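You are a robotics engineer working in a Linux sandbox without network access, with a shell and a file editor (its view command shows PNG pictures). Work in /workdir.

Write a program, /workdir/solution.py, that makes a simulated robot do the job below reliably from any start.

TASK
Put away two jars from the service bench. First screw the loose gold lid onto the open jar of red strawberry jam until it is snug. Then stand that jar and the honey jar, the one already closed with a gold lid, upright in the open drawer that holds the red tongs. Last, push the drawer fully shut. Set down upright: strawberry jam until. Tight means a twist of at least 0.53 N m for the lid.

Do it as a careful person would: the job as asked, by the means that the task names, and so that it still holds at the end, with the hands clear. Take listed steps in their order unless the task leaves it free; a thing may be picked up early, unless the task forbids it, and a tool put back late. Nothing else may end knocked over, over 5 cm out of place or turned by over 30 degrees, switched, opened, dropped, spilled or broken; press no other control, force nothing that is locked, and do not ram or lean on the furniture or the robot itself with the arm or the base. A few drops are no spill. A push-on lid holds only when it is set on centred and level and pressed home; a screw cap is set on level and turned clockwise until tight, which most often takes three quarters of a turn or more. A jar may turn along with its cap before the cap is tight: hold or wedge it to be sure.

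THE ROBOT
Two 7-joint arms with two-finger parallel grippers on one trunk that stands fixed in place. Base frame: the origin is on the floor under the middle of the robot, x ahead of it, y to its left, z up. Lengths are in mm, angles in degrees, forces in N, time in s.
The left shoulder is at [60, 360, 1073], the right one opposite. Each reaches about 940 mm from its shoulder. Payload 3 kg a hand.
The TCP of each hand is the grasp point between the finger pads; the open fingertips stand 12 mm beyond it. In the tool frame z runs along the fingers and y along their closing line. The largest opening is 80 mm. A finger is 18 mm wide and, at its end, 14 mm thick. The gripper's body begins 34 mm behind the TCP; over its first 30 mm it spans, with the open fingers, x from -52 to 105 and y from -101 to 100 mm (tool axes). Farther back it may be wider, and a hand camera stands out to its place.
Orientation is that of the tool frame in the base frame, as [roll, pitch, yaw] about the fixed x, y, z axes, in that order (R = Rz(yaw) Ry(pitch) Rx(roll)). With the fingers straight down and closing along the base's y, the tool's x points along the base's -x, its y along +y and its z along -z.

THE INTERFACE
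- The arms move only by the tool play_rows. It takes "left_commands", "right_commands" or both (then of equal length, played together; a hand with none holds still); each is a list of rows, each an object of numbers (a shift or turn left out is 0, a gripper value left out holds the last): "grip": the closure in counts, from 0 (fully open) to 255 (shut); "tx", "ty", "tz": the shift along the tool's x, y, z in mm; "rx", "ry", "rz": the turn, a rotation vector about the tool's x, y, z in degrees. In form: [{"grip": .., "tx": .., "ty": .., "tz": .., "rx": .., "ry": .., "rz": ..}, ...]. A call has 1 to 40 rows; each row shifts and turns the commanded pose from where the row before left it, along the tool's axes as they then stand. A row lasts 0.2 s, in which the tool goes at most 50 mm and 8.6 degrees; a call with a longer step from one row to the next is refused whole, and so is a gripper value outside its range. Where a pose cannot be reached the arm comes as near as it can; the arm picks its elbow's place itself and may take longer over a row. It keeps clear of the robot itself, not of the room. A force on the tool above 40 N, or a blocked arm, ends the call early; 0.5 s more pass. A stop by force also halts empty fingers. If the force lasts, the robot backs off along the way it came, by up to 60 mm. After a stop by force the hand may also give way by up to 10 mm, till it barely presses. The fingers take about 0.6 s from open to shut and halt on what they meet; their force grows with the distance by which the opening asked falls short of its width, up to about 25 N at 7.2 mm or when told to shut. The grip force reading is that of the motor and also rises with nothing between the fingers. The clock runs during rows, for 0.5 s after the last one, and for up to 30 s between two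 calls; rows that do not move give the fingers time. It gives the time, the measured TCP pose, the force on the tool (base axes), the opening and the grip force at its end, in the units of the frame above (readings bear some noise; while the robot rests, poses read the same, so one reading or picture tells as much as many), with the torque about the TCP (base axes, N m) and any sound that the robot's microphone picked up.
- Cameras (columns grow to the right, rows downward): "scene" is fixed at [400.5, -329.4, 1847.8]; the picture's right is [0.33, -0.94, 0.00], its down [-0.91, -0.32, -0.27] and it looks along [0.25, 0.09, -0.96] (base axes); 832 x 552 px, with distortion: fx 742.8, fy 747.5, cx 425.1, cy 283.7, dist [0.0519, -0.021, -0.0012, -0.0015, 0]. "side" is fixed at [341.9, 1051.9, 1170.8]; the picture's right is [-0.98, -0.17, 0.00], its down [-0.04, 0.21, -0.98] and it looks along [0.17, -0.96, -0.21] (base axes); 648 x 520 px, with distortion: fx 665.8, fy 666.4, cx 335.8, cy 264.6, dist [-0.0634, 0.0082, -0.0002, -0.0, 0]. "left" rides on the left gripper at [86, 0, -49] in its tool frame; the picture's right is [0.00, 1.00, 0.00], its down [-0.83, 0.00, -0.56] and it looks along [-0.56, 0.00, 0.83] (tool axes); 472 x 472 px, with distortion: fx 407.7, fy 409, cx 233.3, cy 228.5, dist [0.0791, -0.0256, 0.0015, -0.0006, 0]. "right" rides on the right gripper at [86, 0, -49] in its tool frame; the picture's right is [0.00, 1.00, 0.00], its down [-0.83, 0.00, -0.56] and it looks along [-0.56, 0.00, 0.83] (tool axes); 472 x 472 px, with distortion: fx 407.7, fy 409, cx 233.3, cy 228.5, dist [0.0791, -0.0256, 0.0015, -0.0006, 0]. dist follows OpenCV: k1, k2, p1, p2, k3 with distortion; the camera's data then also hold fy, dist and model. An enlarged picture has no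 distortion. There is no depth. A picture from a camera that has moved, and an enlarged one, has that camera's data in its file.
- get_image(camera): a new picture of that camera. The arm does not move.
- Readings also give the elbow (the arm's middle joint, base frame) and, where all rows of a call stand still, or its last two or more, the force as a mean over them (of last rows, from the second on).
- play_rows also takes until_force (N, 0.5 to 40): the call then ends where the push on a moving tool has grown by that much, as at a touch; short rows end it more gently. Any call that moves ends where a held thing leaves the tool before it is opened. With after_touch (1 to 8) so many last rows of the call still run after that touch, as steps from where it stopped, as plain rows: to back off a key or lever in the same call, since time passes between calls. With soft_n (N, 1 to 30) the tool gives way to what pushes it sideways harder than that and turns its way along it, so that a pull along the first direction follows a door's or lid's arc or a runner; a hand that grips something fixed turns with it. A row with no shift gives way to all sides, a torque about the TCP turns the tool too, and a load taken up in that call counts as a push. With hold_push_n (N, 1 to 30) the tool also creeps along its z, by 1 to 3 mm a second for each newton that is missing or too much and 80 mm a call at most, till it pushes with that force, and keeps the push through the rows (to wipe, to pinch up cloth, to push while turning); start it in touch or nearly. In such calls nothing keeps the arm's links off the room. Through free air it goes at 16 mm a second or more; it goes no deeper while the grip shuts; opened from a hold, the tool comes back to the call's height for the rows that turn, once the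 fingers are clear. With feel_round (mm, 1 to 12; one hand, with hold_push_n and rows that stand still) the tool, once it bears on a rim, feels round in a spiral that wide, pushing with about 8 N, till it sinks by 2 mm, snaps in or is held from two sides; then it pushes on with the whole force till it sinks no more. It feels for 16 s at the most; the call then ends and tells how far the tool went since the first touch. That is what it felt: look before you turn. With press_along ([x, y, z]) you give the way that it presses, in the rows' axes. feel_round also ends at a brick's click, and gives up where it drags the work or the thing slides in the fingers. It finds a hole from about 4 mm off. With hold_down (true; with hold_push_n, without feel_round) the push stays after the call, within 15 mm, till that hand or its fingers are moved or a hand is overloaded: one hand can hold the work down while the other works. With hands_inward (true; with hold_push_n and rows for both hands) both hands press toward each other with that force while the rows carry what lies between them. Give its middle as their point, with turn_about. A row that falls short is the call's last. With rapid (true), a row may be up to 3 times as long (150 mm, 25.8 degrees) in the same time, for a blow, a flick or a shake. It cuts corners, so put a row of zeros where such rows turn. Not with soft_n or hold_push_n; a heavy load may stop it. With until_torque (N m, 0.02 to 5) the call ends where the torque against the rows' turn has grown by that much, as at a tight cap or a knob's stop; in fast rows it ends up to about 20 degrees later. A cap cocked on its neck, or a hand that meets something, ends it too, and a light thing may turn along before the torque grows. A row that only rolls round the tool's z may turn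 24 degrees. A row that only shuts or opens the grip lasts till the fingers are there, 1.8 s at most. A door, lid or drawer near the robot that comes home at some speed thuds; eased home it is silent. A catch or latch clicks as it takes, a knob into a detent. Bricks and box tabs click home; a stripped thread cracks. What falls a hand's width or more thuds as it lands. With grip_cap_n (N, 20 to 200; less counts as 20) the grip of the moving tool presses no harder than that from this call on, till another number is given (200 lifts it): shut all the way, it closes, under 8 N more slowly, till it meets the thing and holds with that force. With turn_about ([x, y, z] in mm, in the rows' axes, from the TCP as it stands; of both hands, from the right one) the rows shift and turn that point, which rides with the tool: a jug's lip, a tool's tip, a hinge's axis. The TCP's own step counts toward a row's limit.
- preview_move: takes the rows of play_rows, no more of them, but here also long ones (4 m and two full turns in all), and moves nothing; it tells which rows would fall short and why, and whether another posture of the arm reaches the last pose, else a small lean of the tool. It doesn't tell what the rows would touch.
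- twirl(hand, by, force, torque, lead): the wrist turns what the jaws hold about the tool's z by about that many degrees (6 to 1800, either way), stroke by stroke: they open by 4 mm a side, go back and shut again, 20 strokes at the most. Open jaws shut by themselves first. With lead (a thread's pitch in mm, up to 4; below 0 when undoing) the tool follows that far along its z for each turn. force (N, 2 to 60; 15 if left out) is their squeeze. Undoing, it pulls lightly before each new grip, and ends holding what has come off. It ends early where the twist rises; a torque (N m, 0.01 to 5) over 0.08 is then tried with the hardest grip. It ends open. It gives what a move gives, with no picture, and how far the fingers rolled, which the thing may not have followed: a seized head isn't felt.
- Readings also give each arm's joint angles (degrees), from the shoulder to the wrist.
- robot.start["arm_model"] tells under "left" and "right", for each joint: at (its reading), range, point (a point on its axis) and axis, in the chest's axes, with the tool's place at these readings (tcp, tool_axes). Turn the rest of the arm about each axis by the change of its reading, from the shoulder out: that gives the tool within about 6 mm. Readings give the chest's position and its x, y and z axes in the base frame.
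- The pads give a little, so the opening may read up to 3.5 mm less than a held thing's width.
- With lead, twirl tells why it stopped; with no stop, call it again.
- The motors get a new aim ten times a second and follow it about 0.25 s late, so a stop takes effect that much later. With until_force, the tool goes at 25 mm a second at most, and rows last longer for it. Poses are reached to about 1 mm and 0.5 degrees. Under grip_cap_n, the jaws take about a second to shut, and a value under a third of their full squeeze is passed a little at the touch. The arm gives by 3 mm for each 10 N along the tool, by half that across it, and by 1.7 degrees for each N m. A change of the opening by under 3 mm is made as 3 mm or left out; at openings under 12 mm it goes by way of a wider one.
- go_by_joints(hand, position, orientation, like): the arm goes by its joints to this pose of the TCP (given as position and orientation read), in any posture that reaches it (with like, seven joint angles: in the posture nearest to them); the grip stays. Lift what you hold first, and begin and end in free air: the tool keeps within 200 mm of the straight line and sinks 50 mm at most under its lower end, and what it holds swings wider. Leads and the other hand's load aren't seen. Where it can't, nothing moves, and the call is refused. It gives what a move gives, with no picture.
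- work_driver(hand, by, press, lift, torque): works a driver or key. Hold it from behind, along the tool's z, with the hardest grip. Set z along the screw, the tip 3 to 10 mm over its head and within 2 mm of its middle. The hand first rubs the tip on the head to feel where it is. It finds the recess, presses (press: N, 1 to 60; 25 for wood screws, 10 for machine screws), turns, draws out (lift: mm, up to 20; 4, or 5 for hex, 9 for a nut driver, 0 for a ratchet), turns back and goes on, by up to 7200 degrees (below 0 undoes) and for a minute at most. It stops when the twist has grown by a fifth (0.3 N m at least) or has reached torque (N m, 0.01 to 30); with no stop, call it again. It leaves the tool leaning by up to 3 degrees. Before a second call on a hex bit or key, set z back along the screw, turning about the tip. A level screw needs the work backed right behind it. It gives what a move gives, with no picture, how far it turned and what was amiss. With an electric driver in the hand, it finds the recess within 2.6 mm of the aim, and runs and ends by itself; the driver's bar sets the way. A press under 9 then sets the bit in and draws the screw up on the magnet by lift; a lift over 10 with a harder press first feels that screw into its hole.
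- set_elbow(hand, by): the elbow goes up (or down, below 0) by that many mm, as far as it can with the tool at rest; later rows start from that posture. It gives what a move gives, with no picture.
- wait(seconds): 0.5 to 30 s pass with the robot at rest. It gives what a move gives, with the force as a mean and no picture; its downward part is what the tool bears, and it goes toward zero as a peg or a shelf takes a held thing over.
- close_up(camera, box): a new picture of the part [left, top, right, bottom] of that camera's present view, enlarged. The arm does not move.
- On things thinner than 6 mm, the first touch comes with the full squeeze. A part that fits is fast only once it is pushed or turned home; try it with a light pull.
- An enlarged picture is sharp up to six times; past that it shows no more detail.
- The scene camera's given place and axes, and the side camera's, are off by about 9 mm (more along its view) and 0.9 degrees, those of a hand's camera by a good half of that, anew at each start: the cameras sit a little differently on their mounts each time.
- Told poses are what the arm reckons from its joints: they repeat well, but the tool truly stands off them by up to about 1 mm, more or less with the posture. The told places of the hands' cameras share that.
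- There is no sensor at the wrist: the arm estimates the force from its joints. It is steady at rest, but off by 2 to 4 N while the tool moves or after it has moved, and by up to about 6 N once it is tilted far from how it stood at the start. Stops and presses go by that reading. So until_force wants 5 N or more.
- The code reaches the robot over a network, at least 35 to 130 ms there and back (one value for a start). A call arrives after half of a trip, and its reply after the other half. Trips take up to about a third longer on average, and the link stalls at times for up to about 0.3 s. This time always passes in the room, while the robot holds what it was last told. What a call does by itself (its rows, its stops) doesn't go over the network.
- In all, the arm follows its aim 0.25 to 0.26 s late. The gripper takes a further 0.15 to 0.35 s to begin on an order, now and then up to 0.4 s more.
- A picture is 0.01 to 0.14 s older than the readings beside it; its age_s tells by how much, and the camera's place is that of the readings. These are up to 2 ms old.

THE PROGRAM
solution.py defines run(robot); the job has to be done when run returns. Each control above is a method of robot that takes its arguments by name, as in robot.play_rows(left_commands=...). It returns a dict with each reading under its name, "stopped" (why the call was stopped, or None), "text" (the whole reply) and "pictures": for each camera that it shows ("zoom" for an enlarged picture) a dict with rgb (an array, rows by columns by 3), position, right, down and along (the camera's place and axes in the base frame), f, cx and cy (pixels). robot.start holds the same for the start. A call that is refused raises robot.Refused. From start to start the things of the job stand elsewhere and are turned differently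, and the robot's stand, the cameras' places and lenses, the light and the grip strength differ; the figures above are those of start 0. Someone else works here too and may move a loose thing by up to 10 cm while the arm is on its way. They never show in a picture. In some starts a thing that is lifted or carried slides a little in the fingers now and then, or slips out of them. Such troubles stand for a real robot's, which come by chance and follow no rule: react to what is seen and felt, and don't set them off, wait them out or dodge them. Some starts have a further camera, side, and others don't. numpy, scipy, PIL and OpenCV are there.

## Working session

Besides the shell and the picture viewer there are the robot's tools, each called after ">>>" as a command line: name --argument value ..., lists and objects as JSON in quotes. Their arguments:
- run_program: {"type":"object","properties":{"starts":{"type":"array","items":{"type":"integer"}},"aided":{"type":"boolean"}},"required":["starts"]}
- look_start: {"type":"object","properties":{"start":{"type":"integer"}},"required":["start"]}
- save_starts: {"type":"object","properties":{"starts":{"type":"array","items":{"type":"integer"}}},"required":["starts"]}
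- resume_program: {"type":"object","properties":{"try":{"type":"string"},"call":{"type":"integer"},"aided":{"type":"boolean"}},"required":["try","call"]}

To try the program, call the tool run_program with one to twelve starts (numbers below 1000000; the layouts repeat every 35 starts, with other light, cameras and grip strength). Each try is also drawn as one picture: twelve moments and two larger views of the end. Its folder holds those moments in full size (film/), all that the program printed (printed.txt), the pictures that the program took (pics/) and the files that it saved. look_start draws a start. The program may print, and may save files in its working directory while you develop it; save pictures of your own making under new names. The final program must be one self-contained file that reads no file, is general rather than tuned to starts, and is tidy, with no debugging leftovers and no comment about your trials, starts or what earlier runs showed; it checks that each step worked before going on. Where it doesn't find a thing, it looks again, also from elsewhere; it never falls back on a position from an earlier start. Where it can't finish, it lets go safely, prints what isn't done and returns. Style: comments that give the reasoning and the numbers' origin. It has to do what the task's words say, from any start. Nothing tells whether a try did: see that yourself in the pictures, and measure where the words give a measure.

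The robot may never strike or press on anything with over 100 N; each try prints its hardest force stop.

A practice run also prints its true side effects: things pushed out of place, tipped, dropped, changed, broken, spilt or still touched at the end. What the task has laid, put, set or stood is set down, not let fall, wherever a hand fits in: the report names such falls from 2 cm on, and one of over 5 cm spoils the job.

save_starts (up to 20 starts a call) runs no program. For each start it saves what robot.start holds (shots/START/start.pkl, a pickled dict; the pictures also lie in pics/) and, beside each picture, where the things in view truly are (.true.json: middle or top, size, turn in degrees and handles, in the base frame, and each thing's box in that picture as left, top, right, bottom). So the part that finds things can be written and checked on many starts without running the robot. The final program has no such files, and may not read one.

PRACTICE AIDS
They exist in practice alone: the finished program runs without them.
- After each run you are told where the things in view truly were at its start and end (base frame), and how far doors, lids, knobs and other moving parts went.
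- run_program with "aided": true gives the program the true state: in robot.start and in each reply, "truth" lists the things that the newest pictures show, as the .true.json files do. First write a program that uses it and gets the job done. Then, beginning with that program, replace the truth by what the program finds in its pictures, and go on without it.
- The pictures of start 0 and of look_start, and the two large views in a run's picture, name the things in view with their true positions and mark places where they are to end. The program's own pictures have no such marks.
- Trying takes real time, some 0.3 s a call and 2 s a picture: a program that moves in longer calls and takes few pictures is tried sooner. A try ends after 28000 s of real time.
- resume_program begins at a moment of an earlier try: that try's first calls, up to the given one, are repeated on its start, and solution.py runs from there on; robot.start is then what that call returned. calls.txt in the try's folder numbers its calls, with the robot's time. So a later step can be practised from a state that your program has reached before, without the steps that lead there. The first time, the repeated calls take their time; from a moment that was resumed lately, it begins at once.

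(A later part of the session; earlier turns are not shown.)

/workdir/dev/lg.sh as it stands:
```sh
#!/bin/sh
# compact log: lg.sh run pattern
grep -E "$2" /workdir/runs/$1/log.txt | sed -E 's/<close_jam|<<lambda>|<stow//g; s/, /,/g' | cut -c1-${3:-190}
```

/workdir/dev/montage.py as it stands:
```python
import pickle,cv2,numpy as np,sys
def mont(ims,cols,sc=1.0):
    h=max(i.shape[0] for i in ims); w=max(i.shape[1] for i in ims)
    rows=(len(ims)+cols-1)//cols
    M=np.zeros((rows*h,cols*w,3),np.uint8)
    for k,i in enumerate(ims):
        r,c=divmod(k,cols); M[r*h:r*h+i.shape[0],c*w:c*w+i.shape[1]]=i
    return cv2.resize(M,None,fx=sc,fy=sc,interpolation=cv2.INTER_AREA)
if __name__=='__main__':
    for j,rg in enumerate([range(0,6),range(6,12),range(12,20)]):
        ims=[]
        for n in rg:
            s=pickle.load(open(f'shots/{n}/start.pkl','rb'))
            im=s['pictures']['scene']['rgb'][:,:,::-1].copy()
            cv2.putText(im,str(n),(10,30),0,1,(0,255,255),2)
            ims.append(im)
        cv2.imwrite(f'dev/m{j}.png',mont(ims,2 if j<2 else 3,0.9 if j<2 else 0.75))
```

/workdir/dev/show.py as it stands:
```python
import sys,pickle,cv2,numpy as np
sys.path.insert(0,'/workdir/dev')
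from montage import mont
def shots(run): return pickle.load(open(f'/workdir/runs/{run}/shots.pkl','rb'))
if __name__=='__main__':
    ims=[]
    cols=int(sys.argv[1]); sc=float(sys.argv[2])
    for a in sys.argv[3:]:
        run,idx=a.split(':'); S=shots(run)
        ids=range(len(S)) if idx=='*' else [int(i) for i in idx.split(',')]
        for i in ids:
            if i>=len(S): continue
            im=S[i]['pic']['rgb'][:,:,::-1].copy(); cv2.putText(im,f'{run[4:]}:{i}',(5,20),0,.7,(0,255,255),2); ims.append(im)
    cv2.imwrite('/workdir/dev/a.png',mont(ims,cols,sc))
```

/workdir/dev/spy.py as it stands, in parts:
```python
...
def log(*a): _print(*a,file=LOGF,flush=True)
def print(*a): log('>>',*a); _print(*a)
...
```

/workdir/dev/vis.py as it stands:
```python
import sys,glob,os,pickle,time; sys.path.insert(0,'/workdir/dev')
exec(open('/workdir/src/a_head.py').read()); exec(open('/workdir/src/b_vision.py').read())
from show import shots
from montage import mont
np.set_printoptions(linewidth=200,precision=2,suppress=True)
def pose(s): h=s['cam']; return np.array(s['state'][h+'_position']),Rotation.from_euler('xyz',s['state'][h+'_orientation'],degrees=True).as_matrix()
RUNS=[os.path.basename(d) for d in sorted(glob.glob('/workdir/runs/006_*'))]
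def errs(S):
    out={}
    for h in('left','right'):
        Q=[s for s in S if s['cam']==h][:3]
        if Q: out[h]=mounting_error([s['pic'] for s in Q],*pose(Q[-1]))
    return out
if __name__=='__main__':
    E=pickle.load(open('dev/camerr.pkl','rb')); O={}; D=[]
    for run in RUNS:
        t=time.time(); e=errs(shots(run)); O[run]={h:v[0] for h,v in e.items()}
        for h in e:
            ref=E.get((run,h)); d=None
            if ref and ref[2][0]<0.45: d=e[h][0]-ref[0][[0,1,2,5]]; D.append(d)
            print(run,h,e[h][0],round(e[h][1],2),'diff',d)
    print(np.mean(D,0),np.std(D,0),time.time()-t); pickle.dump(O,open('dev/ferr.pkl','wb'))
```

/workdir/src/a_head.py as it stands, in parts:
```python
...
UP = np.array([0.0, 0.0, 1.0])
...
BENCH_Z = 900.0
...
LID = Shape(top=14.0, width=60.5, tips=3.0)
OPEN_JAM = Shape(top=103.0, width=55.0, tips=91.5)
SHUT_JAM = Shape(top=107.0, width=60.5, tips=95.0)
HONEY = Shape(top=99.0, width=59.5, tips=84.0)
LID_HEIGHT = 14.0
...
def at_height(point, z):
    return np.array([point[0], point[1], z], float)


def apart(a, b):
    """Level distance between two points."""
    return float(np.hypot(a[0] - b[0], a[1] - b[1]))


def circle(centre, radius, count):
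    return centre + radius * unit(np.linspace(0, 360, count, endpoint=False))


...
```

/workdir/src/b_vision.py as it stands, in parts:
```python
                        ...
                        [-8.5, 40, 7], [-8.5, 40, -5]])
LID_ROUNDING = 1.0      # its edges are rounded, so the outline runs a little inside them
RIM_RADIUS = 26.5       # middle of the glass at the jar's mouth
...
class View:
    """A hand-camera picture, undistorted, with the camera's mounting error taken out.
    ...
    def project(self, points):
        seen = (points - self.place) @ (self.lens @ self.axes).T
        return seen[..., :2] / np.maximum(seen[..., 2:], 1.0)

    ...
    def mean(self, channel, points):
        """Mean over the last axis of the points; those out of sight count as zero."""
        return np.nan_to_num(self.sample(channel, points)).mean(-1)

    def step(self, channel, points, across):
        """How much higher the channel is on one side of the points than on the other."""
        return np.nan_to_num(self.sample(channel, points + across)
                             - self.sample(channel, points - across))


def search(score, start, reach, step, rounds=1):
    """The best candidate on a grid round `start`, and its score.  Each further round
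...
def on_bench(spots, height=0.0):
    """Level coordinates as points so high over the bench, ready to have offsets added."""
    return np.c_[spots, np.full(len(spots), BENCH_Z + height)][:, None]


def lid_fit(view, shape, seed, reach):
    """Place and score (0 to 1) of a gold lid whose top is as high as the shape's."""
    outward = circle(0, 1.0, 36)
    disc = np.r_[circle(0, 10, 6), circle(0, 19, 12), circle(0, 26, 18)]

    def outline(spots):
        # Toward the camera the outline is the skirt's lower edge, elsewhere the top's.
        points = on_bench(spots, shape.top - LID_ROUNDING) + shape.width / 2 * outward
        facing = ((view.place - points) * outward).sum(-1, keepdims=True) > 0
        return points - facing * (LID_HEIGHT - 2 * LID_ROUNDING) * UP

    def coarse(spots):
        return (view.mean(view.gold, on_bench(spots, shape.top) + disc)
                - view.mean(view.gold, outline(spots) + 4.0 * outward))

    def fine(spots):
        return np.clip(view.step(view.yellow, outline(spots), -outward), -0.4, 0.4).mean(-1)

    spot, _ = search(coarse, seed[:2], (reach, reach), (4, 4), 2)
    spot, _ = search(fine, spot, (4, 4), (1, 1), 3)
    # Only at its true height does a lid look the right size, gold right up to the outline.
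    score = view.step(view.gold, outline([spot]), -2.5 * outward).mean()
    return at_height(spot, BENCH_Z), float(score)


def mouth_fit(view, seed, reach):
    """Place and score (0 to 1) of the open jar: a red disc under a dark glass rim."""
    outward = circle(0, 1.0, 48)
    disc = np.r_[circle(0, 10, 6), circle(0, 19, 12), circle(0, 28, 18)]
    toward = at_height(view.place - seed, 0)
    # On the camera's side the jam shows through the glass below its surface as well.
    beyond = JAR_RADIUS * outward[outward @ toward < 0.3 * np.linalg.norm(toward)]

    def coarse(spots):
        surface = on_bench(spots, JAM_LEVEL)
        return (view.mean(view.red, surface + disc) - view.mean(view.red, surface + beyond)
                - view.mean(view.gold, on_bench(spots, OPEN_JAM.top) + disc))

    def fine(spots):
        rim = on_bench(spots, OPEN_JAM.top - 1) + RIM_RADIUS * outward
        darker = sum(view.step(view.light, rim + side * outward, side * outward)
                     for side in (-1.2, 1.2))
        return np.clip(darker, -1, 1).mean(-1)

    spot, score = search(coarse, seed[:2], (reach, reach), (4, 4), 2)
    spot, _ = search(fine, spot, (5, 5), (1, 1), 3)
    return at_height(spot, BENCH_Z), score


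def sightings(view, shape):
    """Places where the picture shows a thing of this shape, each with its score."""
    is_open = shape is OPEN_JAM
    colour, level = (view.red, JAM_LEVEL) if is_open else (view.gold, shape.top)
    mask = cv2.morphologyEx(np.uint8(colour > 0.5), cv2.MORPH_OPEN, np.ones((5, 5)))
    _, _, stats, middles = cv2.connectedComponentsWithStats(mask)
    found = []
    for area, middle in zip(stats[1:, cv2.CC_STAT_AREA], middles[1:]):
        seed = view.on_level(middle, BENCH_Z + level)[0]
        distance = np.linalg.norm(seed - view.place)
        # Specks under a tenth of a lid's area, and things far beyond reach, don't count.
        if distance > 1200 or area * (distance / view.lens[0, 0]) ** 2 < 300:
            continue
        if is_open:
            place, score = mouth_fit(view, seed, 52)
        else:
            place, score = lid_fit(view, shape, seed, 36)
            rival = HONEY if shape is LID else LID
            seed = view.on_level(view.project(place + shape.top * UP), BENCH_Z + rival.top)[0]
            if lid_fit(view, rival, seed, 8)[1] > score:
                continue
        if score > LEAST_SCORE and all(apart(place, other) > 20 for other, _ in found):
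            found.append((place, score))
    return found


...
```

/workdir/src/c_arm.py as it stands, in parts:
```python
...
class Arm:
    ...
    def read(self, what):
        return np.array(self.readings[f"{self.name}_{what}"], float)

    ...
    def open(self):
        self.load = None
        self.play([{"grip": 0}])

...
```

```bash
cd /workdir && for r in runs/010_*; do echo == $r; grep -E ' (feel<set_lid_on|set_lid_on|spin)<close_jam' $r/log.txt | sed -E 's/, /,/g; s/<close_jam//; s/STOP +(the force on the tool changed|it sank).{0,100}[a-z ,]  ?(lid|str)/\2/; s/op [0-9. ]*//' | cut -c1-200 | tail -3; done; echo; for r in 010_start2 010_start7; do dev/lg.sh $r 'shut_drawer' 400 | sed -E 's/F \[.*op/op/; s/left hand out.*\(row/(row/; s/right hand out.*\(row/(row/' | cut -c1-250 | head -12; done
```

```text
== runs/010_start0
    71.4 r feel<set_lid_on [802.2,-373.0,1018.1] [179.6,0.0,14.4] F [-0.9,-0.2,0.5] Tz 0.19 q [-9,39,13,68,-9,72,-191] lid[804,-372,1010]y93t0
    85.1 r set_lid_on [798.6,-370.5,1010.6] [179.5,-0.4,12.4] F [-1.3,0.3,1.1] Tz 0.12 q [-9,38,13,71,-9,70,-188] str[800,-370,952]y30t1 lid[800,-370,1003]y91t1
    91.7 r spin [799.4,-370.7,1007.3] [179.5,0.2,72.6] F [-1.9,-1.6,10.2] Tz 0.18 q [19,42,-30,71,21,71,96]  str[800,-369,951]y-24t0 lid[800,-369,1000]y151t0
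== runs/010_start10
    73.4 r feel<set_lid_on [631.1,-292.2,1010.5] [-180.0,0.1,21.7] F [-0.1,0.0,0.2] Tz 0.3 q [13,8,-6,117,1,54,-195] str[632,-292,952]y-113t0 lid[632,-292,1002]y87t0
    80.0 r spin [632.3,-292.1,1005.9] [179.5,-0.2,81.9] F [0.9,0.1,9.9] Tz 0.24 q [29,9,-23,117,4,53,101]  str[633,-291,951]y-167t0 lid[633,-291,1000]y148t0
== runs/010_start13
== runs/010_start14
    98.6 r feel<set_lid_on [813.1,-341.3,1011.3] [179.9,-0.3,16.6] F [-0.7,0.0,0.5] Tz 0.19 q [-6,42,12,64,-8,72,-191] str[814,-341,952]y-61t0 lid[814,-341,1003]y87t0
   105.2 r spin [813.3,-342.1,1007.9] [179.4,0.3,76.7] F [-1.3,-2.0,10.6] Tz 0.08 q [20,46,-30,64,21,74,95]  str[814,-342,952]y-113t0 lid[814,-342,1000]y149t0
== runs/010_start16
== runs/010_start2
    73.6 r feel<set_lid_on [727.6,-230.7,1010.8] [179.9,-0.1,25.5] F [0.3,-1.2,1.1] Tz -0.02 q [12,26,-1,91,0,62,-194] str[727,-231,951]y-11t0 lid[727,-231,1002]y85t0
    80.3 r spin [728.7,-231.1,1007.1] [179.7,-0.3,85.7] F [1.7,-1.6,10.7] Tz 0.04 q [43,32,-40,90,22,64,92]  str[729,-232,951]y-67t0 lid[729,-232,1000]y145t0
== runs/010_start22
    96.5 r feel<set_lid_on [786.9,-567.1,1017.8] [179.9,-0.1,-1.1] F [-0.2,0.2,-0.2] Tz 0.24 q [-23,43,11,62,-8,74,-191] lid[788,-566,1010]y169t1
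   100.7 r set_lid_on [786.5,-563.7,1010.2] [179.5,-0.4,-0.6] F [-1.5,0.2,-0.2] Tz 0.18 q [-23,42,11,64,-8,72,-191] str[788,-563,952]y103t0 lid[788,-563,1003]y171t0
   107.2 r spin [787.5,-564.2,1006.7] [179.2,0.1,59.4] F [-3.6,-0.5,11.4] Tz 0.26 q [3,46,-31,64,23,74,94]  str[788,-562,951]y49t0 lid[788,-562,1000]y-128t0
== runs/010_start25
   133.4 r feel<set_lid_on [812.3,-283.2,1017.3] [-179.7,-0.1,20.9] F [0.3,-3.1,-2.6] Tz -0.01 q [3,43,4,62,-2,74,-193] lid[814,-282,1010]y16t1
   140.7 r set_lid_on [810.7,-279.9,1010.1] [180.0,-0.7,19.8] F [-0.8,-3.0,-1.7] Tz -0.11 q [3,42,4,65,-3,72,-192] str[812,-279,952]y17t0 lid[812,-279,1003]y16t0
   146.8 r spin [812.3,-281.3,1007.4] [179.2,0.4,115.7] F [0.3,-2.0,-1.8] Tz -0.1 q [25,46,-31,64,22,74,60] STOP  the force on the tool passed its limit at 40 N (the readings are from after the stop);
== runs/010_start30
   173.4 l feel<set_lid_on [746.0,78.3,1011.6] [-179.8,0.2,-97.3] F [0.9,-0.6,0.8] Tz 0.02 q [32,39,-14,69,9,71,100] str[746,79,951]y77t0 lid[746,79,1004]y85t2
   180.0 l spin [747.1,77.9,1007.4] [-180.0,-0.4,-37.2] F [-0.9,0.0,12.4] Tz 0.06 q [0,44,34,69,-24,72,-183]  str[747,78,951]y35t0 lid[747,78,1000]y145t0
== runs/010_start4
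    95.9 r feel<set_lid_on [656.4,-788.5,1011.0] [-180.0,-0.1,-20.5] F [0.2,-0.3,0.5] Tz -0.03 q [-45,38,13,72,-8,70,-190] str[656,-789,951]y-160t0 lid[656,-789,1002]y47t0
   102.5 r spin [656.9,-788.7,1006.8] [179.5,0.2,39.3] F [-0.2,2.4,11.7] Tz 0.06 q [-13,41,-33,72,22,71,94]  str[656,-789,951]y148t0 lid[656,-789,1000]y109t0
== runs/010_start7
   128.8 r feel<set_lid_on [734.9,-203.4,1010.2] [-179.9,0.1,28.2] F [-2.9,-2.1,1.7] Tz -0.03 q [-5,30,22,87,-12,65,-188] str[735,-204,952]y174t1 lid[736,-204,1003]y84t1
   135.5 r spin [736.2,-203.1,1006.9] [179.9,0.0,88.2] F [-1.2,0.3,12.4] Tz -0.01 q [29,30,-20,87,11,64,98]  str[736,-203,951]y119t0 lid[736,-203,1000]y144t0
== runs/010_start9
    73.2 r feel<set_lid_on [669.0,-232.0,1019.1] [180.0,0.0,27.1] F [-1.4,-1.2,1.5] Tz 0.07 q [12,15,0,106,0,58,-195] lid[670,-232,1010]y83t1
    76.2 r set_lid_on [670.2,-232.1,1011.4] [-179.9,-0.5,27.1] F [0.3,-0.5,2.2] Tz 0.05 q [11,15,0,106,0,57,-195] str[671,-232,952]y-178t0 lid[671,-232,1003]y81t1
    82.8 r spin [670.5,-232.7,1006.8] [179.6,-0.3,87.2] F [-1.3,-1.4,10.4] Tz 0.21 q [38,18,-29,106,10,57,97]  str[671,-232,951]y128t0 lid[671,-232,1000]y140t0

   212.9 l move<rise<travel<park<shut_drawer [422.9,361.9,1200.3] [179.9,0.0,-179.8] op 79.4 0.0 q [12,-36,-9,133,-5,82,5]  
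   214.9 l swing<travel<park<shut_drawer [300.3,500.1,1300.3] [-180.0,0.2,-179.8] op 79.4 0.1 q [-31,-46,0,125,0,101,-30]  
   218.5 r swing<travel<shut_drawer [263.4,170.8,1199.9] [-180.0,0.1,-179.7] op 79.6 0.1 q [61,1,7,98,0,80,68]  
   221.5 r move<travel<shut_drawer [263.4,168.9,800.0] [-180.0,0.0,-179.7] op 79.6 0.2 q [66,29,2,122,-2,27,70]  
   223.1 r close<shut_drawer [263.5,169.0,799.9] [179.9,0.1,-179.7] op 0.0 22.2 q [66,29,2,122,-2,27,70]  
   224.8 r move<shut_drawer [264.1,169.5,707.1] [179.9,7.2,-179.7] op 0.0 22.4 q [76,42,-6,119,-8,15,79]  (row 6: the arm would meet the robot's body; short by 4.0 mm and 0.0 degrees) 
   225.6 r move<shut_drawer [263.2,170.2,705.8] [179.9,7.1,-179.7] op 0.0 23.0 q [76,43,-6,119,-8,15,79]  (row 1: the arm would meet the robot's body; short by 5.0 mm and 0.0 degrees) 
   226.4 r move<shut_drawer [263.3,170.2,706.0] [179.9,7.1,-179.7] op 0.0 22.3 q [76,43,-6,119,-8,15,79]  (row 1: the arm would meet the robot's body; short by 5.0 mm and 0.0 degrees) 
   228.4 r move<shut_drawer [253.1,169.3,716.5] [-179.9,12.0,-179.6] op 0.0 22.1 q [110,50,-33,119,40,20,48]  
   243.4 r swing<travel<shut_drawer [263.3,230.5,1200.2] [-180.0,0.1,-179.6] op 79.9 0.2 q [64,12,8,84,-1,83,71]  
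   246.6 r move<travel<shut_drawer [262.8,230.2,799.1] [179.9,0.0,-179.6] op 79.9 0.0 q [66,36,4,109,-4,33,73]  
   248.2 r close<shut_drawer [262.9,230.1,799.5] [179.9,0.1,-179.6] op 0.0 24.4 q [66,36,4,109,-4,33,73]  
   229.8 l move<rise<travel<park<shut_drawer [374.0,223.1,1199.7] [-179.7,0.1,179.5] op 79.8 0.0 q [13,-39,7,136,4,83,18]  
   231.8 l swing<travel<park<shut_drawer [299.6,500.0,1299.8] [179.9,0.3,179.8] op 79.8 0.2 q [-31,-46,0,125,0,100,-31]  
   235.5 r swing<travel<shut_drawer [213.2,142.4,1200.1] [-179.9,0.0,-180.0] op 79.8 0.0 q [70,-6,2,107,0,79,72]  
   238.7 r move<travel<shut_drawer [213.6,141.1,800.3] [-179.9,0.0,-180.0] op 79.8 0.0 q [71,24,1,131,-1,23,74]  
   240.2 r close<shut_drawer [213.5,141.2,800.5] [-179.9,0.0,-180.0] op 0.0 21.3 q [71,24,1,131,-1,23,74]  
   242.0 r move<shut_drawer [213.3,142.0,708.2] [-179.9,7.1,179.8] op 0.0 21.1 q [82,39,-8,127,-8,11,84]  (row 6: the arm would meet the robot's body; short by 5.0 mm and 0.0 degrees) 
   242.8 r move<shut_drawer [213.3,142.0,708.3] [-179.9,7.1,179.9] op 0.0 21.5 q [82,39,-8,127,-8,11,84]  (row 1: the arm would meet the robot's body; short by 5.0 mm and 0.0 degrees) 
   243.5 r move<shut_drawer [213.3,142.0,707.9] [-179.9,7.1,179.9] op 0.0 20.7 q [82,39,-8,127,-8,11,84]  (row 1: the arm would meet the robot's body; short by 5.0 mm and 0.0 degrees) 
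   244.4 r move<shut_drawer [203.5,141.5,717.7] [179.8,11.8,-179.8] op 0.0 21.1 q [91,38,-15,129,-11,10,90]  
   257.2 r swing<travel<shut_drawer [212.5,81.8,1199.9] [180.0,0.0,179.9] op 80.1 0.1 q [55,-17,13,117,4,79,67]  
   260.2 r move<travel<shut_drawer [213.8,81.3,799.6] [180.0,-0.1,179.9] op 80.1 0.1 q [55,19,13,142,-13,19,80]  
   261.6 r close<shut_drawer [213.7,81.3,799.6] [180.0,-0.1,179.9] op 0.0 20.5 q [55,19,13,142,-13,19,80]  
```

```bash
cd /workdir && cat > dev/slide.py <<'EOF'
# in-hand offsets of the held thing over each carry, from the logs
import re,sys,glob,numpy as np
from scipy.spatial.transform import Rotation as R
for d in sorted(glob.glob('/workdir/runs/'+sys.argv[1]+'*')):
    th={}; first={}; 
    for l in open(d+'/log.txt'):
        for m in re.finditer(r'(str|hon|lid)\[([-\d, ]+)\]y(-?\d+)t(\d+)',l): th[m[1]]=(np.array(eval(m[2]),float),int(m[4]))
        m=re.match(r'\s+([\d.]+) ([lr]) (\S+) (\[.*?\]) (\[.*?\]) F .* op ([\d.]+)',l)
        if not m: continue
        h=m[2]; P=np.array(eval(m[4])); A=R.from_euler('xyz',eval(m[5]),degrees=True).as_matrix(); op=float(m[6])
        if not 50<op<63: first.pop(h,None); continue
        fresh=re.findall(r'(str|hon|lid)\[',l)
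        if h not in first:
            k=min(th,key=lambda k:np.linalg.norm(th[k][0][:2]-P[:2])+abs(th[k][0][2]+(8 if k=='lid' else 50)-P[2])); first[h]=(k,(th[k][0]-P)@A,0)
            if k=='lid' and len(sys.argv)>2: print(d[-12:],'lid grip offset',np.round(first[h][1],1))
        k,o,w=first[h]
        if k in fresh:
            n=(th[k][0]-P)@A; dd=np.linalg.norm(n-o)
            if dd>w+3 : print(d[-12:],m[1],m[3][:40],k,'moved',np.round(n-o,1),'tilt',th[k][1],'z',P[2]); first[h]=(k,o,dd)
EOF
python3 dev/slide.py 010 1; python3 dev/slide.py 009;  dev/lg.sh 009_start4 'feel<set_lid|spin<run' 400 | grep -o 'q \[[^]]*\]'
```

```text
s/010_start0 lid grip offset [2.  0.1 8.3]
/010_start10 lid grip offset [ 1.2 -0.5  7.9]
/010_start13 lid grip offset [ 0.8 -0.4  7.9]
/010_start13 lid grip offset [ 0.3 -0.2  8.9]
/010_start13 lid grip offset [ 0.8 -0.1  8.3]
/010_start13 lid grip offset [-0.  -0.4  8.8]
/010_start13 267.9 move<lower<put_down<clear_hands lid moved [-1.5 -1.9 13.7] tilt 0 z 929.5
/010_start13 lid grip offset [0.3 0.1 8.7]
/010_start13 lid grip offset [1.4 0.3 9.1]
/010_start13 lid grip offset [ 0.2 -0.5  8.9]
/010_start13 lid grip offset [0.8 0.2 7.2]
/010_start13 516.9 move<inspect<pinpoint<set_lid_on<close_j lid moved [-0.9 -0.5  3.7] tilt 0 z 1080.9
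/010_start13 lid grip offset [ 0.1 -0.5  8.6]
/010_start13 lid grip offset [0.1 0.1 8.4]
/010_start13 lid grip offset [ 1.  -0.1  8.5]
/010_start14 lid grip offset [ 0.7 -0.6  8.7]
s/010_start2 lid grip offset [-0.9 -0.6  8.2]
s/010_start2 112.9 spin<twist<tighten<close_jam lid moved [3.  0.5 0. ] tilt 1 z 1199.2
/010_start22 lid grip offset [ 2.3 -0.3  8.2]
/010_start25 lid grip offset [1.3 0.2 7.4]
/010_start30 49.8 move<put_down<make_handy<close_jam str moved [-1.4  0.1  4.6] tilt 0 z 1029.8
/010_start30 lid grip offset [ 1.6 -0.1  7.8]
/010_start30 lid grip offset [-0.9 -0.   8.5]
s/010_start4 lid grip offset [ 0.6 -1.3  8.3]
s/010_start7 lid grip offset [ 0.3 -0.6  7.8]
s/010_start9 lid grip offset [ 0.5 -0.1  8.2]
/009_start30 49.4 move<carry<put_down<make_handy<close_jam str moved [-0.7 -0.2  5.3] tilt 0 z 1023.1
s/009_start4 177.1 feel<lower<stow<<lambda> str moved [-2.4  0.   2.2] tilt 1 z 717.2
s/009_start7 153.1 spin<run_lid_down<close_jam lid moved [-0.  -0.4 -3.3] tilt 0 z 1003.8
q [-39,38,5,70,-3,70,-133]
q [-23,40,-17,70,12,70,9]
q [-24,40,-16,71,12,69,9]
q [-24,40,-16,71,11,69,10]
```

```bash
cd /workdir && cat > dev/v5.py <<'EOF'
from vis import *
pref=sys.argv[1]
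rows=[]
for d in sorted(glob.glob(f'/workdir/runs/{pref}*')):
    run=os.path.basename(d); S=shots(run)[:40]; FE=errs(S)
    for i,s in enumerate(S):
        if 'sight' not in s['tag']: continue
        v=View(s['pic'],FE[s['cam']]); P,R=pose(s); mem=s['mem']
        held=s['state'][s['cam']+'_opening']<70
        aim=P+R[:,2]*(P[2]-990)/-R[2,2]
        nm='jam' if held else min(('lid','jam','honey'),key=lambda k:apart(mem[k]['centre'],aim) if k in mem else 1e9)
        T=at_height(mem[nm]['centre'],900)
        sh={'lid':LID,'jam':OPEN_JAM,'honey':HONEY}[nm]
        if nm in('lid','jam') and 'lid' in mem and not held and apart(mem['lid']['centre'],mem['jam']['centre'])<10: sh=SHUT_JAM; nm='shut'
        f=[x for x in sightings(v,sh) if apart(x[0],T)<60]
        fw=at_height(-R[:,0],0); fw/=np.linalg.norm(fw)
        if not f: rows.append((nm,run[4:],i,0,0,0,held)); continue
        g=max(f,key=lambda x:x[1]); e=g[0]-T
        rows.append((nm,run[4:],i,round(g[1],2),round(e@fw,1),round(e@np.cross(UP,fw),1),held))
for nm in('lid','jam','honey','shut'):
    L=sorted([r for r in rows if r[0]==nm],key=lambda r:r[3])
    if not L: continue
    A=np.array([r[3:6] for r in L if r[3]>0])
    print(nm,len(L),'med score',np.median(A[:,0]),'bias',A[:,1:].mean(0),'sd',A[:,1:].std(0))
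    print('  low ',*[f'{r[1]}:{r[2]} s{r[3]} e{r[4]},{r[5]} |' for r in L[:10]])
    print('  bad ',*[f'{r[1]}:{r[2]} s{r[3]} e{r[4]},{r[5]} |' for r in sorted(L,key=lambda r:-np.hypot(r[4],r[5]))[:8]])
EOF
python3 dev/v5.py 010
```

```text
lid 36 med score 0.87 bias [-1.21 -0.28] sd [1.03 0.81]
  low  start16:7 s0.35 e-3.0,0.8 | start16:28 s0.35 e-2.8,1.0 | start16:35 s0.35 e-3.2,1.1 | start16:14 s0.37 e-3.2,1.0 | start16:21 s0.38 e-3.3,0.9 | start22:9 s0.57 e0.7,0.8 | start25:16 s0.6 e-2.0,-0.6 | start2:7 s0.73 e-1.2,-1.5 | start7:7 s0.76 e0.5,-0.4 | start10:7 s0.77 e-0.8,-0.4 |
  bad  start16:21 s0.38 e-3.3,0.9 | start16:35 s0.35 e-3.2,1.1 | start16:14 s0.37 e-3.2,1.0 | start16:7 s0.35 e-3.0,0.8 | start16:28 s0.35 e-2.8,1.0 | start2:8 s0.88 e-2.2,-0.9 | start25:17 s0.95 e-2.1,-0.5 | start30:23 s0.86 e-2.0,-0.7 |
jam 31 med score 0.805 bias [-0.08 -0.25] sd [0.85 0.91]
  low  start13:18 s0 e0,0 | start13:27 s0 e0,0 | start13:36 s0 e0,0 | start7:18 s0.68 e0.2,0.0 | start22:11 s0.7 e-0.7,1.3 | start14:7 s0.73 e-0.0,-0.6 | start4:7 s0.75 e-1.1,-1.9 | start7:17 s0.75 e1.6,0.7 | start2:10 s0.76 e0.1,-1.2 | start25:15 s0.76 e-0.3,-0.4 |
  bad  start4:7 s0.75 e-1.1,-1.9 | start4:10 s0.81 e1.1,1.9 | start4:11 s0.84 e0.1,-2.0 | start30:25 s0.83 e1.6,-1.0 | start7:17 s0.75 e1.6,0.7 | start22:7 s0.83 e0.4,1.5 | start22:11 s0.7 e-0.7,1.3 | start22:10 s0.8 e1.4,-0.2 |
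honey 17 med score 0.92 bias [-0.64 -0.11] sd [0.63 0.81]
  low  start25:21 s0.73 e-1.8,0.1 | start25:22 s0.76 e0.3,-1.0 | start7:14 s0.83 e-0.1,0.4 | start9:12 s0.84 e-0.9,1.3 | start4:14 s0.85 e-0.9,-0.1 | start22:13 s0.86 e-0.7,1.8 | start4:13 s0.87 e-0.4,-1.4 | start2:13 s0.9 e-0.0,0.5 | start22:14 s0.92 e0.5,-0.0 | start14:13 s0.96 e-0.6,0.1 |
  bad  start9:13 s0.97 e-1.7,-1.2 | start22:13 s0.86 e-0.7,1.8 | start25:21 s0.73 e-1.8,0.1 | start9:12 s0.84 e-0.9,1.3 | start4:13 s0.87 e-0.4,-1.4 | start2:12 s1.0 e-1.0,-1.0 | start30:34 s0.97 e-1.3,-0.3 | start30:27 s0.97 e-1.0,-0.4 |
```

```bash
cd /workdir && python3 - <<'EOF'
def sub(f,a,b):
    s=open(f).read(); assert s.count(a)==1,(f,a,s.count(a)); open(f,'w').write(s.replace(a,b))
s=open('src/b_vision.py').read()
a=s.index('def lid_fit('); b=s.index('def mouth_fit(')
s=s[:a]+'''def lid_outline(view, tops, width):
    """Outlines of level lids with the middles of their tops at these points."""
    points = tops - LID_ROUNDING * UP + width / 2 * AROUND
    # Toward the camera the outline is the skirt's lower edge, elsewhere the top's.
    facing = ((view.place - points) * AROUND).sum(-1, keepdims=True) > 0
    return points - facing * (LID_HEIGHT - 2 * LID_ROUNDING) * UP


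def gold_edge(view, outlines):
    """How sharply the colour turns gold across each outline."""
    return np.clip(view.step(view.yellow, outlines, -AROUND), -0.4, 0.4).mean(-1)


def lid_fit(view, shape, seed, reach):
    """Place and score (0 to 1) of a gold lid whose top is as high as the shape's."""
    disc = np.r_[circle(0, 10, 6), circle(0, 19, 12), circle(0, 26, 18)]

    def outline(spots):
        return lid_outline(view, on_bench(spots, shape.top), shape.width)

    def coarse(spots):
        return (view.mean(view.gold, on_bench(spots, shape.top) + disc)
                - view.mean(view.gold, outline(spots) + 4.0 * AROUND))

    spot, _ = search(coarse, seed[:2], (reach, reach), (4, 4), 2)
    spot, _ = search(lambda spots: gold_edge(view, outline(spots)), spot, (4, 4), (1, 1), 3)
    # Only at its true height does a lid look the right size, gold right up to the outline.
    score = view.step(view.gold, outline([spot]), -2.5 * AROUND).mean()
    return at_height(spot, BENCH_Z), float(score)


def held_lid_fit(view, position):
    """The middle of the top of the lid that an upright hand with its TCP here holds."""
    def score(tops):
        return gold_edge(view, lid_outline(view, tops[:, None], LID.width))

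    # It may have been gripped off centre, and have slid down in the fingers since.
    return search(score, position - 4 * UP, (4, 4, 6), (1, 1, 1), 3)


'''+s[b:]
s=s.replace('''LID_ROUNDING = 1.0 ''','''AROUND = circle(0, 1.0, 48)
LID_ROUNDING = 1.0 ''')
a=s.index('def mouth_fit('); b=s.index('def sightings(')
s=s[:a]+s[a:b].replace('    outward = circle(0, 1.0, 48)\n','').replace('outward','AROUND')+s[b:]
open('src/b_vision.py','w').write(s)
EOF
cat > dev/v6.py <<'EOF'
from vis import *
ims=[]; E=[]
for d in sorted(glob.glob(f'/workdir/runs/009*')+glob.glob(f'/workdir/runs/01*')):
    run=os.path.basename(d); S=shots(run); FE=errs(S)
    for i,s in enumerate(S):
        if 'sight' not in s['tag'] or s['state'][s['cam']+'_opening']>70: continue
        v=View(s['pic'],FE[s['cam']]); P,R=pose(s)
        T=[t for t in s['truth'] if t['name']=='lid' and 'size' in t and np.linalg.norm(t['centre']-P)<30]
        if not T: continue
        T=np.array(T[0]['centre'])+7*UP
        top,sc=held_lid_fit(v,P); E.append((top-T)@R)
        print(run,i,'true',(T-P)@R,'fit',(top-P)@R,round(sc,2))
        im=s['pic']['rgb'][:,:,::-1].copy()
        for u in v.project(lid_outline(v,top[None,None],LID.width))[0]: cv2.circle(im,tuple(int(x) for x in u),2,(0,255,0),-1)
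        ims.append(im[200:])
E=np.array(E); print(E.mean(0),E.std(0))
cv2.imwrite('dev/a.png',mont(ims[::3][:15],3,0.9))
EOF
python3 dev/v6.py
```

```text
009_start0 9 true [2.21 1.02 1.5 ] fit [1.25 0.14 2.75] 0.22
009_start0 10 true [1.06 0.05 0.7 ] fit [ 1.41 -0.38  1.5 ] 0.22
009_start13 10 true [ 0.41 -0.03  1.6 ] fit [0.25 0.05 2.  ] 0.28
009_start13 11 true [ 0.87 -0.38  1.7 ] fit [0.96 0.39 1.75] 0.27
009_start22 10 true [0.35 0.19 1.3 ] fit [-0.34  0.1   1.  ] 0.27
009_start22 11 true [-0.6  -0.56  0.4 ] fit [-0.   0.   0.5] 0.3
009_start25 18 true [0.32 0.25 1.9 ] fit [-0.95  0.44  3.49] 0.35
009_start25 19 true [0.2  0.09 1.7 ] fit [-0.7  -0.07  3.5 ] 0.38
009_start30 10 true [1.34 0.45 1.49] fit [0.94 0.38 2.75] 0.31
009_start30 11 true [ 1.07 -0.21  1.89] fit [1.96 0.54 2.24] 0.29
009_start4 10 true [-0.08 -0.12  1.1 ] fit [0.99 0.17 0.5 ] 0.22
009_start4 11 true [0.89 0.75 1.9 ] fit [0.66 0.61 1.25] 0.22
009_start7 17 true [-0.3  -0.29  1.1 ] fit [-0.56  0.05  2.  ] 0.33
009_start7 18 true [ 0.59 -0.37  1.  ] fit [-0.56  0.06  1.5 ] 0.36
009_start9 9 true [ 0.3  -0.67  2.2 ] fit [ 0.02 -0.01  4.25] 0.24
009_start9 10 true [0.68 0.64 3.2 ] fit [0.36 0.08 4.5 ] 0.24
010_start0 9 true [ 1.67 -0.09  1.7 ] fit [ 1.22 -0.72  2.5 ] 0.23
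010_start0 10 true [ 1.55 -0.43  1.5 ] fit [ 1.33 -0.17  2.  ] 0.23
010_start10 9 true [ 1.2  -0.06  1.2 ] fit [0.46 0.18 2.25] 0.21
010_start10 10 true [1.26 0.07 0.6 ] fit [1.03 0.13 2.5 ] 0.22
010_start13 18 true [0.44 0.03 1.6 ] fit [-0.47  0.16  2.  ] 0.28
010_start13 27 true [0.27 0.43 1.6 ] fit [0.32 0.14 1.5 ] 0.28
010_start13 36 true [-0.4   0.35  1.6 ] fit [0.32 0.13 1.75] 0.29
010_start13 45 true [ 0.41 -0.05  1.4 ] fit [0.88 0.19 1.75] 0.29
010_start13 54 true [1.18 0.29 3.6 ] fit [1.2  0.34 3.75] 0.32
010_start13 63 true [ 0.71 -0.38  2.6 ] fit [-0.15  0.32  2.5 ] 0.28
010_start13 72 true [-0.1  -0.31  2.9 ] fit [0.27 0.67 3.26] 0.3
010_start13 81 true [-0.45  0.49  1.6 ] fit [0.41 0.38 1.25] 0.29
010_start13 90 true [-0.12  0.24  1.3 ] fit [0.17 0.45 1.76] 0.28
010_start14 10 true [ 0.98 -0.43  2.3 ] fit [ 1.66 -0.28  1.49] 0.27
010_start14 11 true [ 0.44 -0.09  2.1 ] fit [1.03 0.03 2.25] 0.3
010_start2 9 true [-0.96 -0.78  1.5 ] fit [-0.9  -0.43  2.25] 0.21
010_start2 10 true [-0.76 -0.03  1.  ] fit [-1.35 -0.63  3.  ] 0.21
010_start22 10 true [1.23 0.96 0.7 ] fit [1.26 0.46 1.75] 0.29
010_start22 11 true [ 1.09 -0.42  0.5 ] fit [2.02 0.96 1.01] 0.3
010_start25 18 true [1.18 0.56 0.2 ] fit [ 1.44 -0.25  1.25] 0.37
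010_start25 19 true [ 2.13 -0.27  0.59] fit [ 0.65 -0.29  1.5 ] 0.37
010_start30 24 true [-0.27  0.23  2.5 ] fit [-1.55 -0.31  2.75] 0.3
010_start30 25 true [0.06 0.4  1.4 ] fit [-0.52 -0.18  1.25] 0.27
010_start4 10 true [0.76 0.03 1.6 ] fit [1.9  0.08 1.01] 0.22
010_start4 11 true [-0.6   0.98  1.39] fit [0.4  0.38 1.75] 0.22
010_start7 17 true [0.65 0.69 1.1 ] fit [0.66 0.35 0.75] 0.36
010_start7 18 true [0.71 0.37 0.3 ] fit [-1.13  0.53  1.5 ] 0.37
010_start9 9 true [1.22 0.49 1.09] fit [ 0.92 -0.11  2.99] 0.23
010_start9 10 true [1.31 0.31 2.99] fit [ 0.69 -0.23  4.25] 0.25
[-0.14  0.01  0.57] [0.73 0.5  0.75]
```

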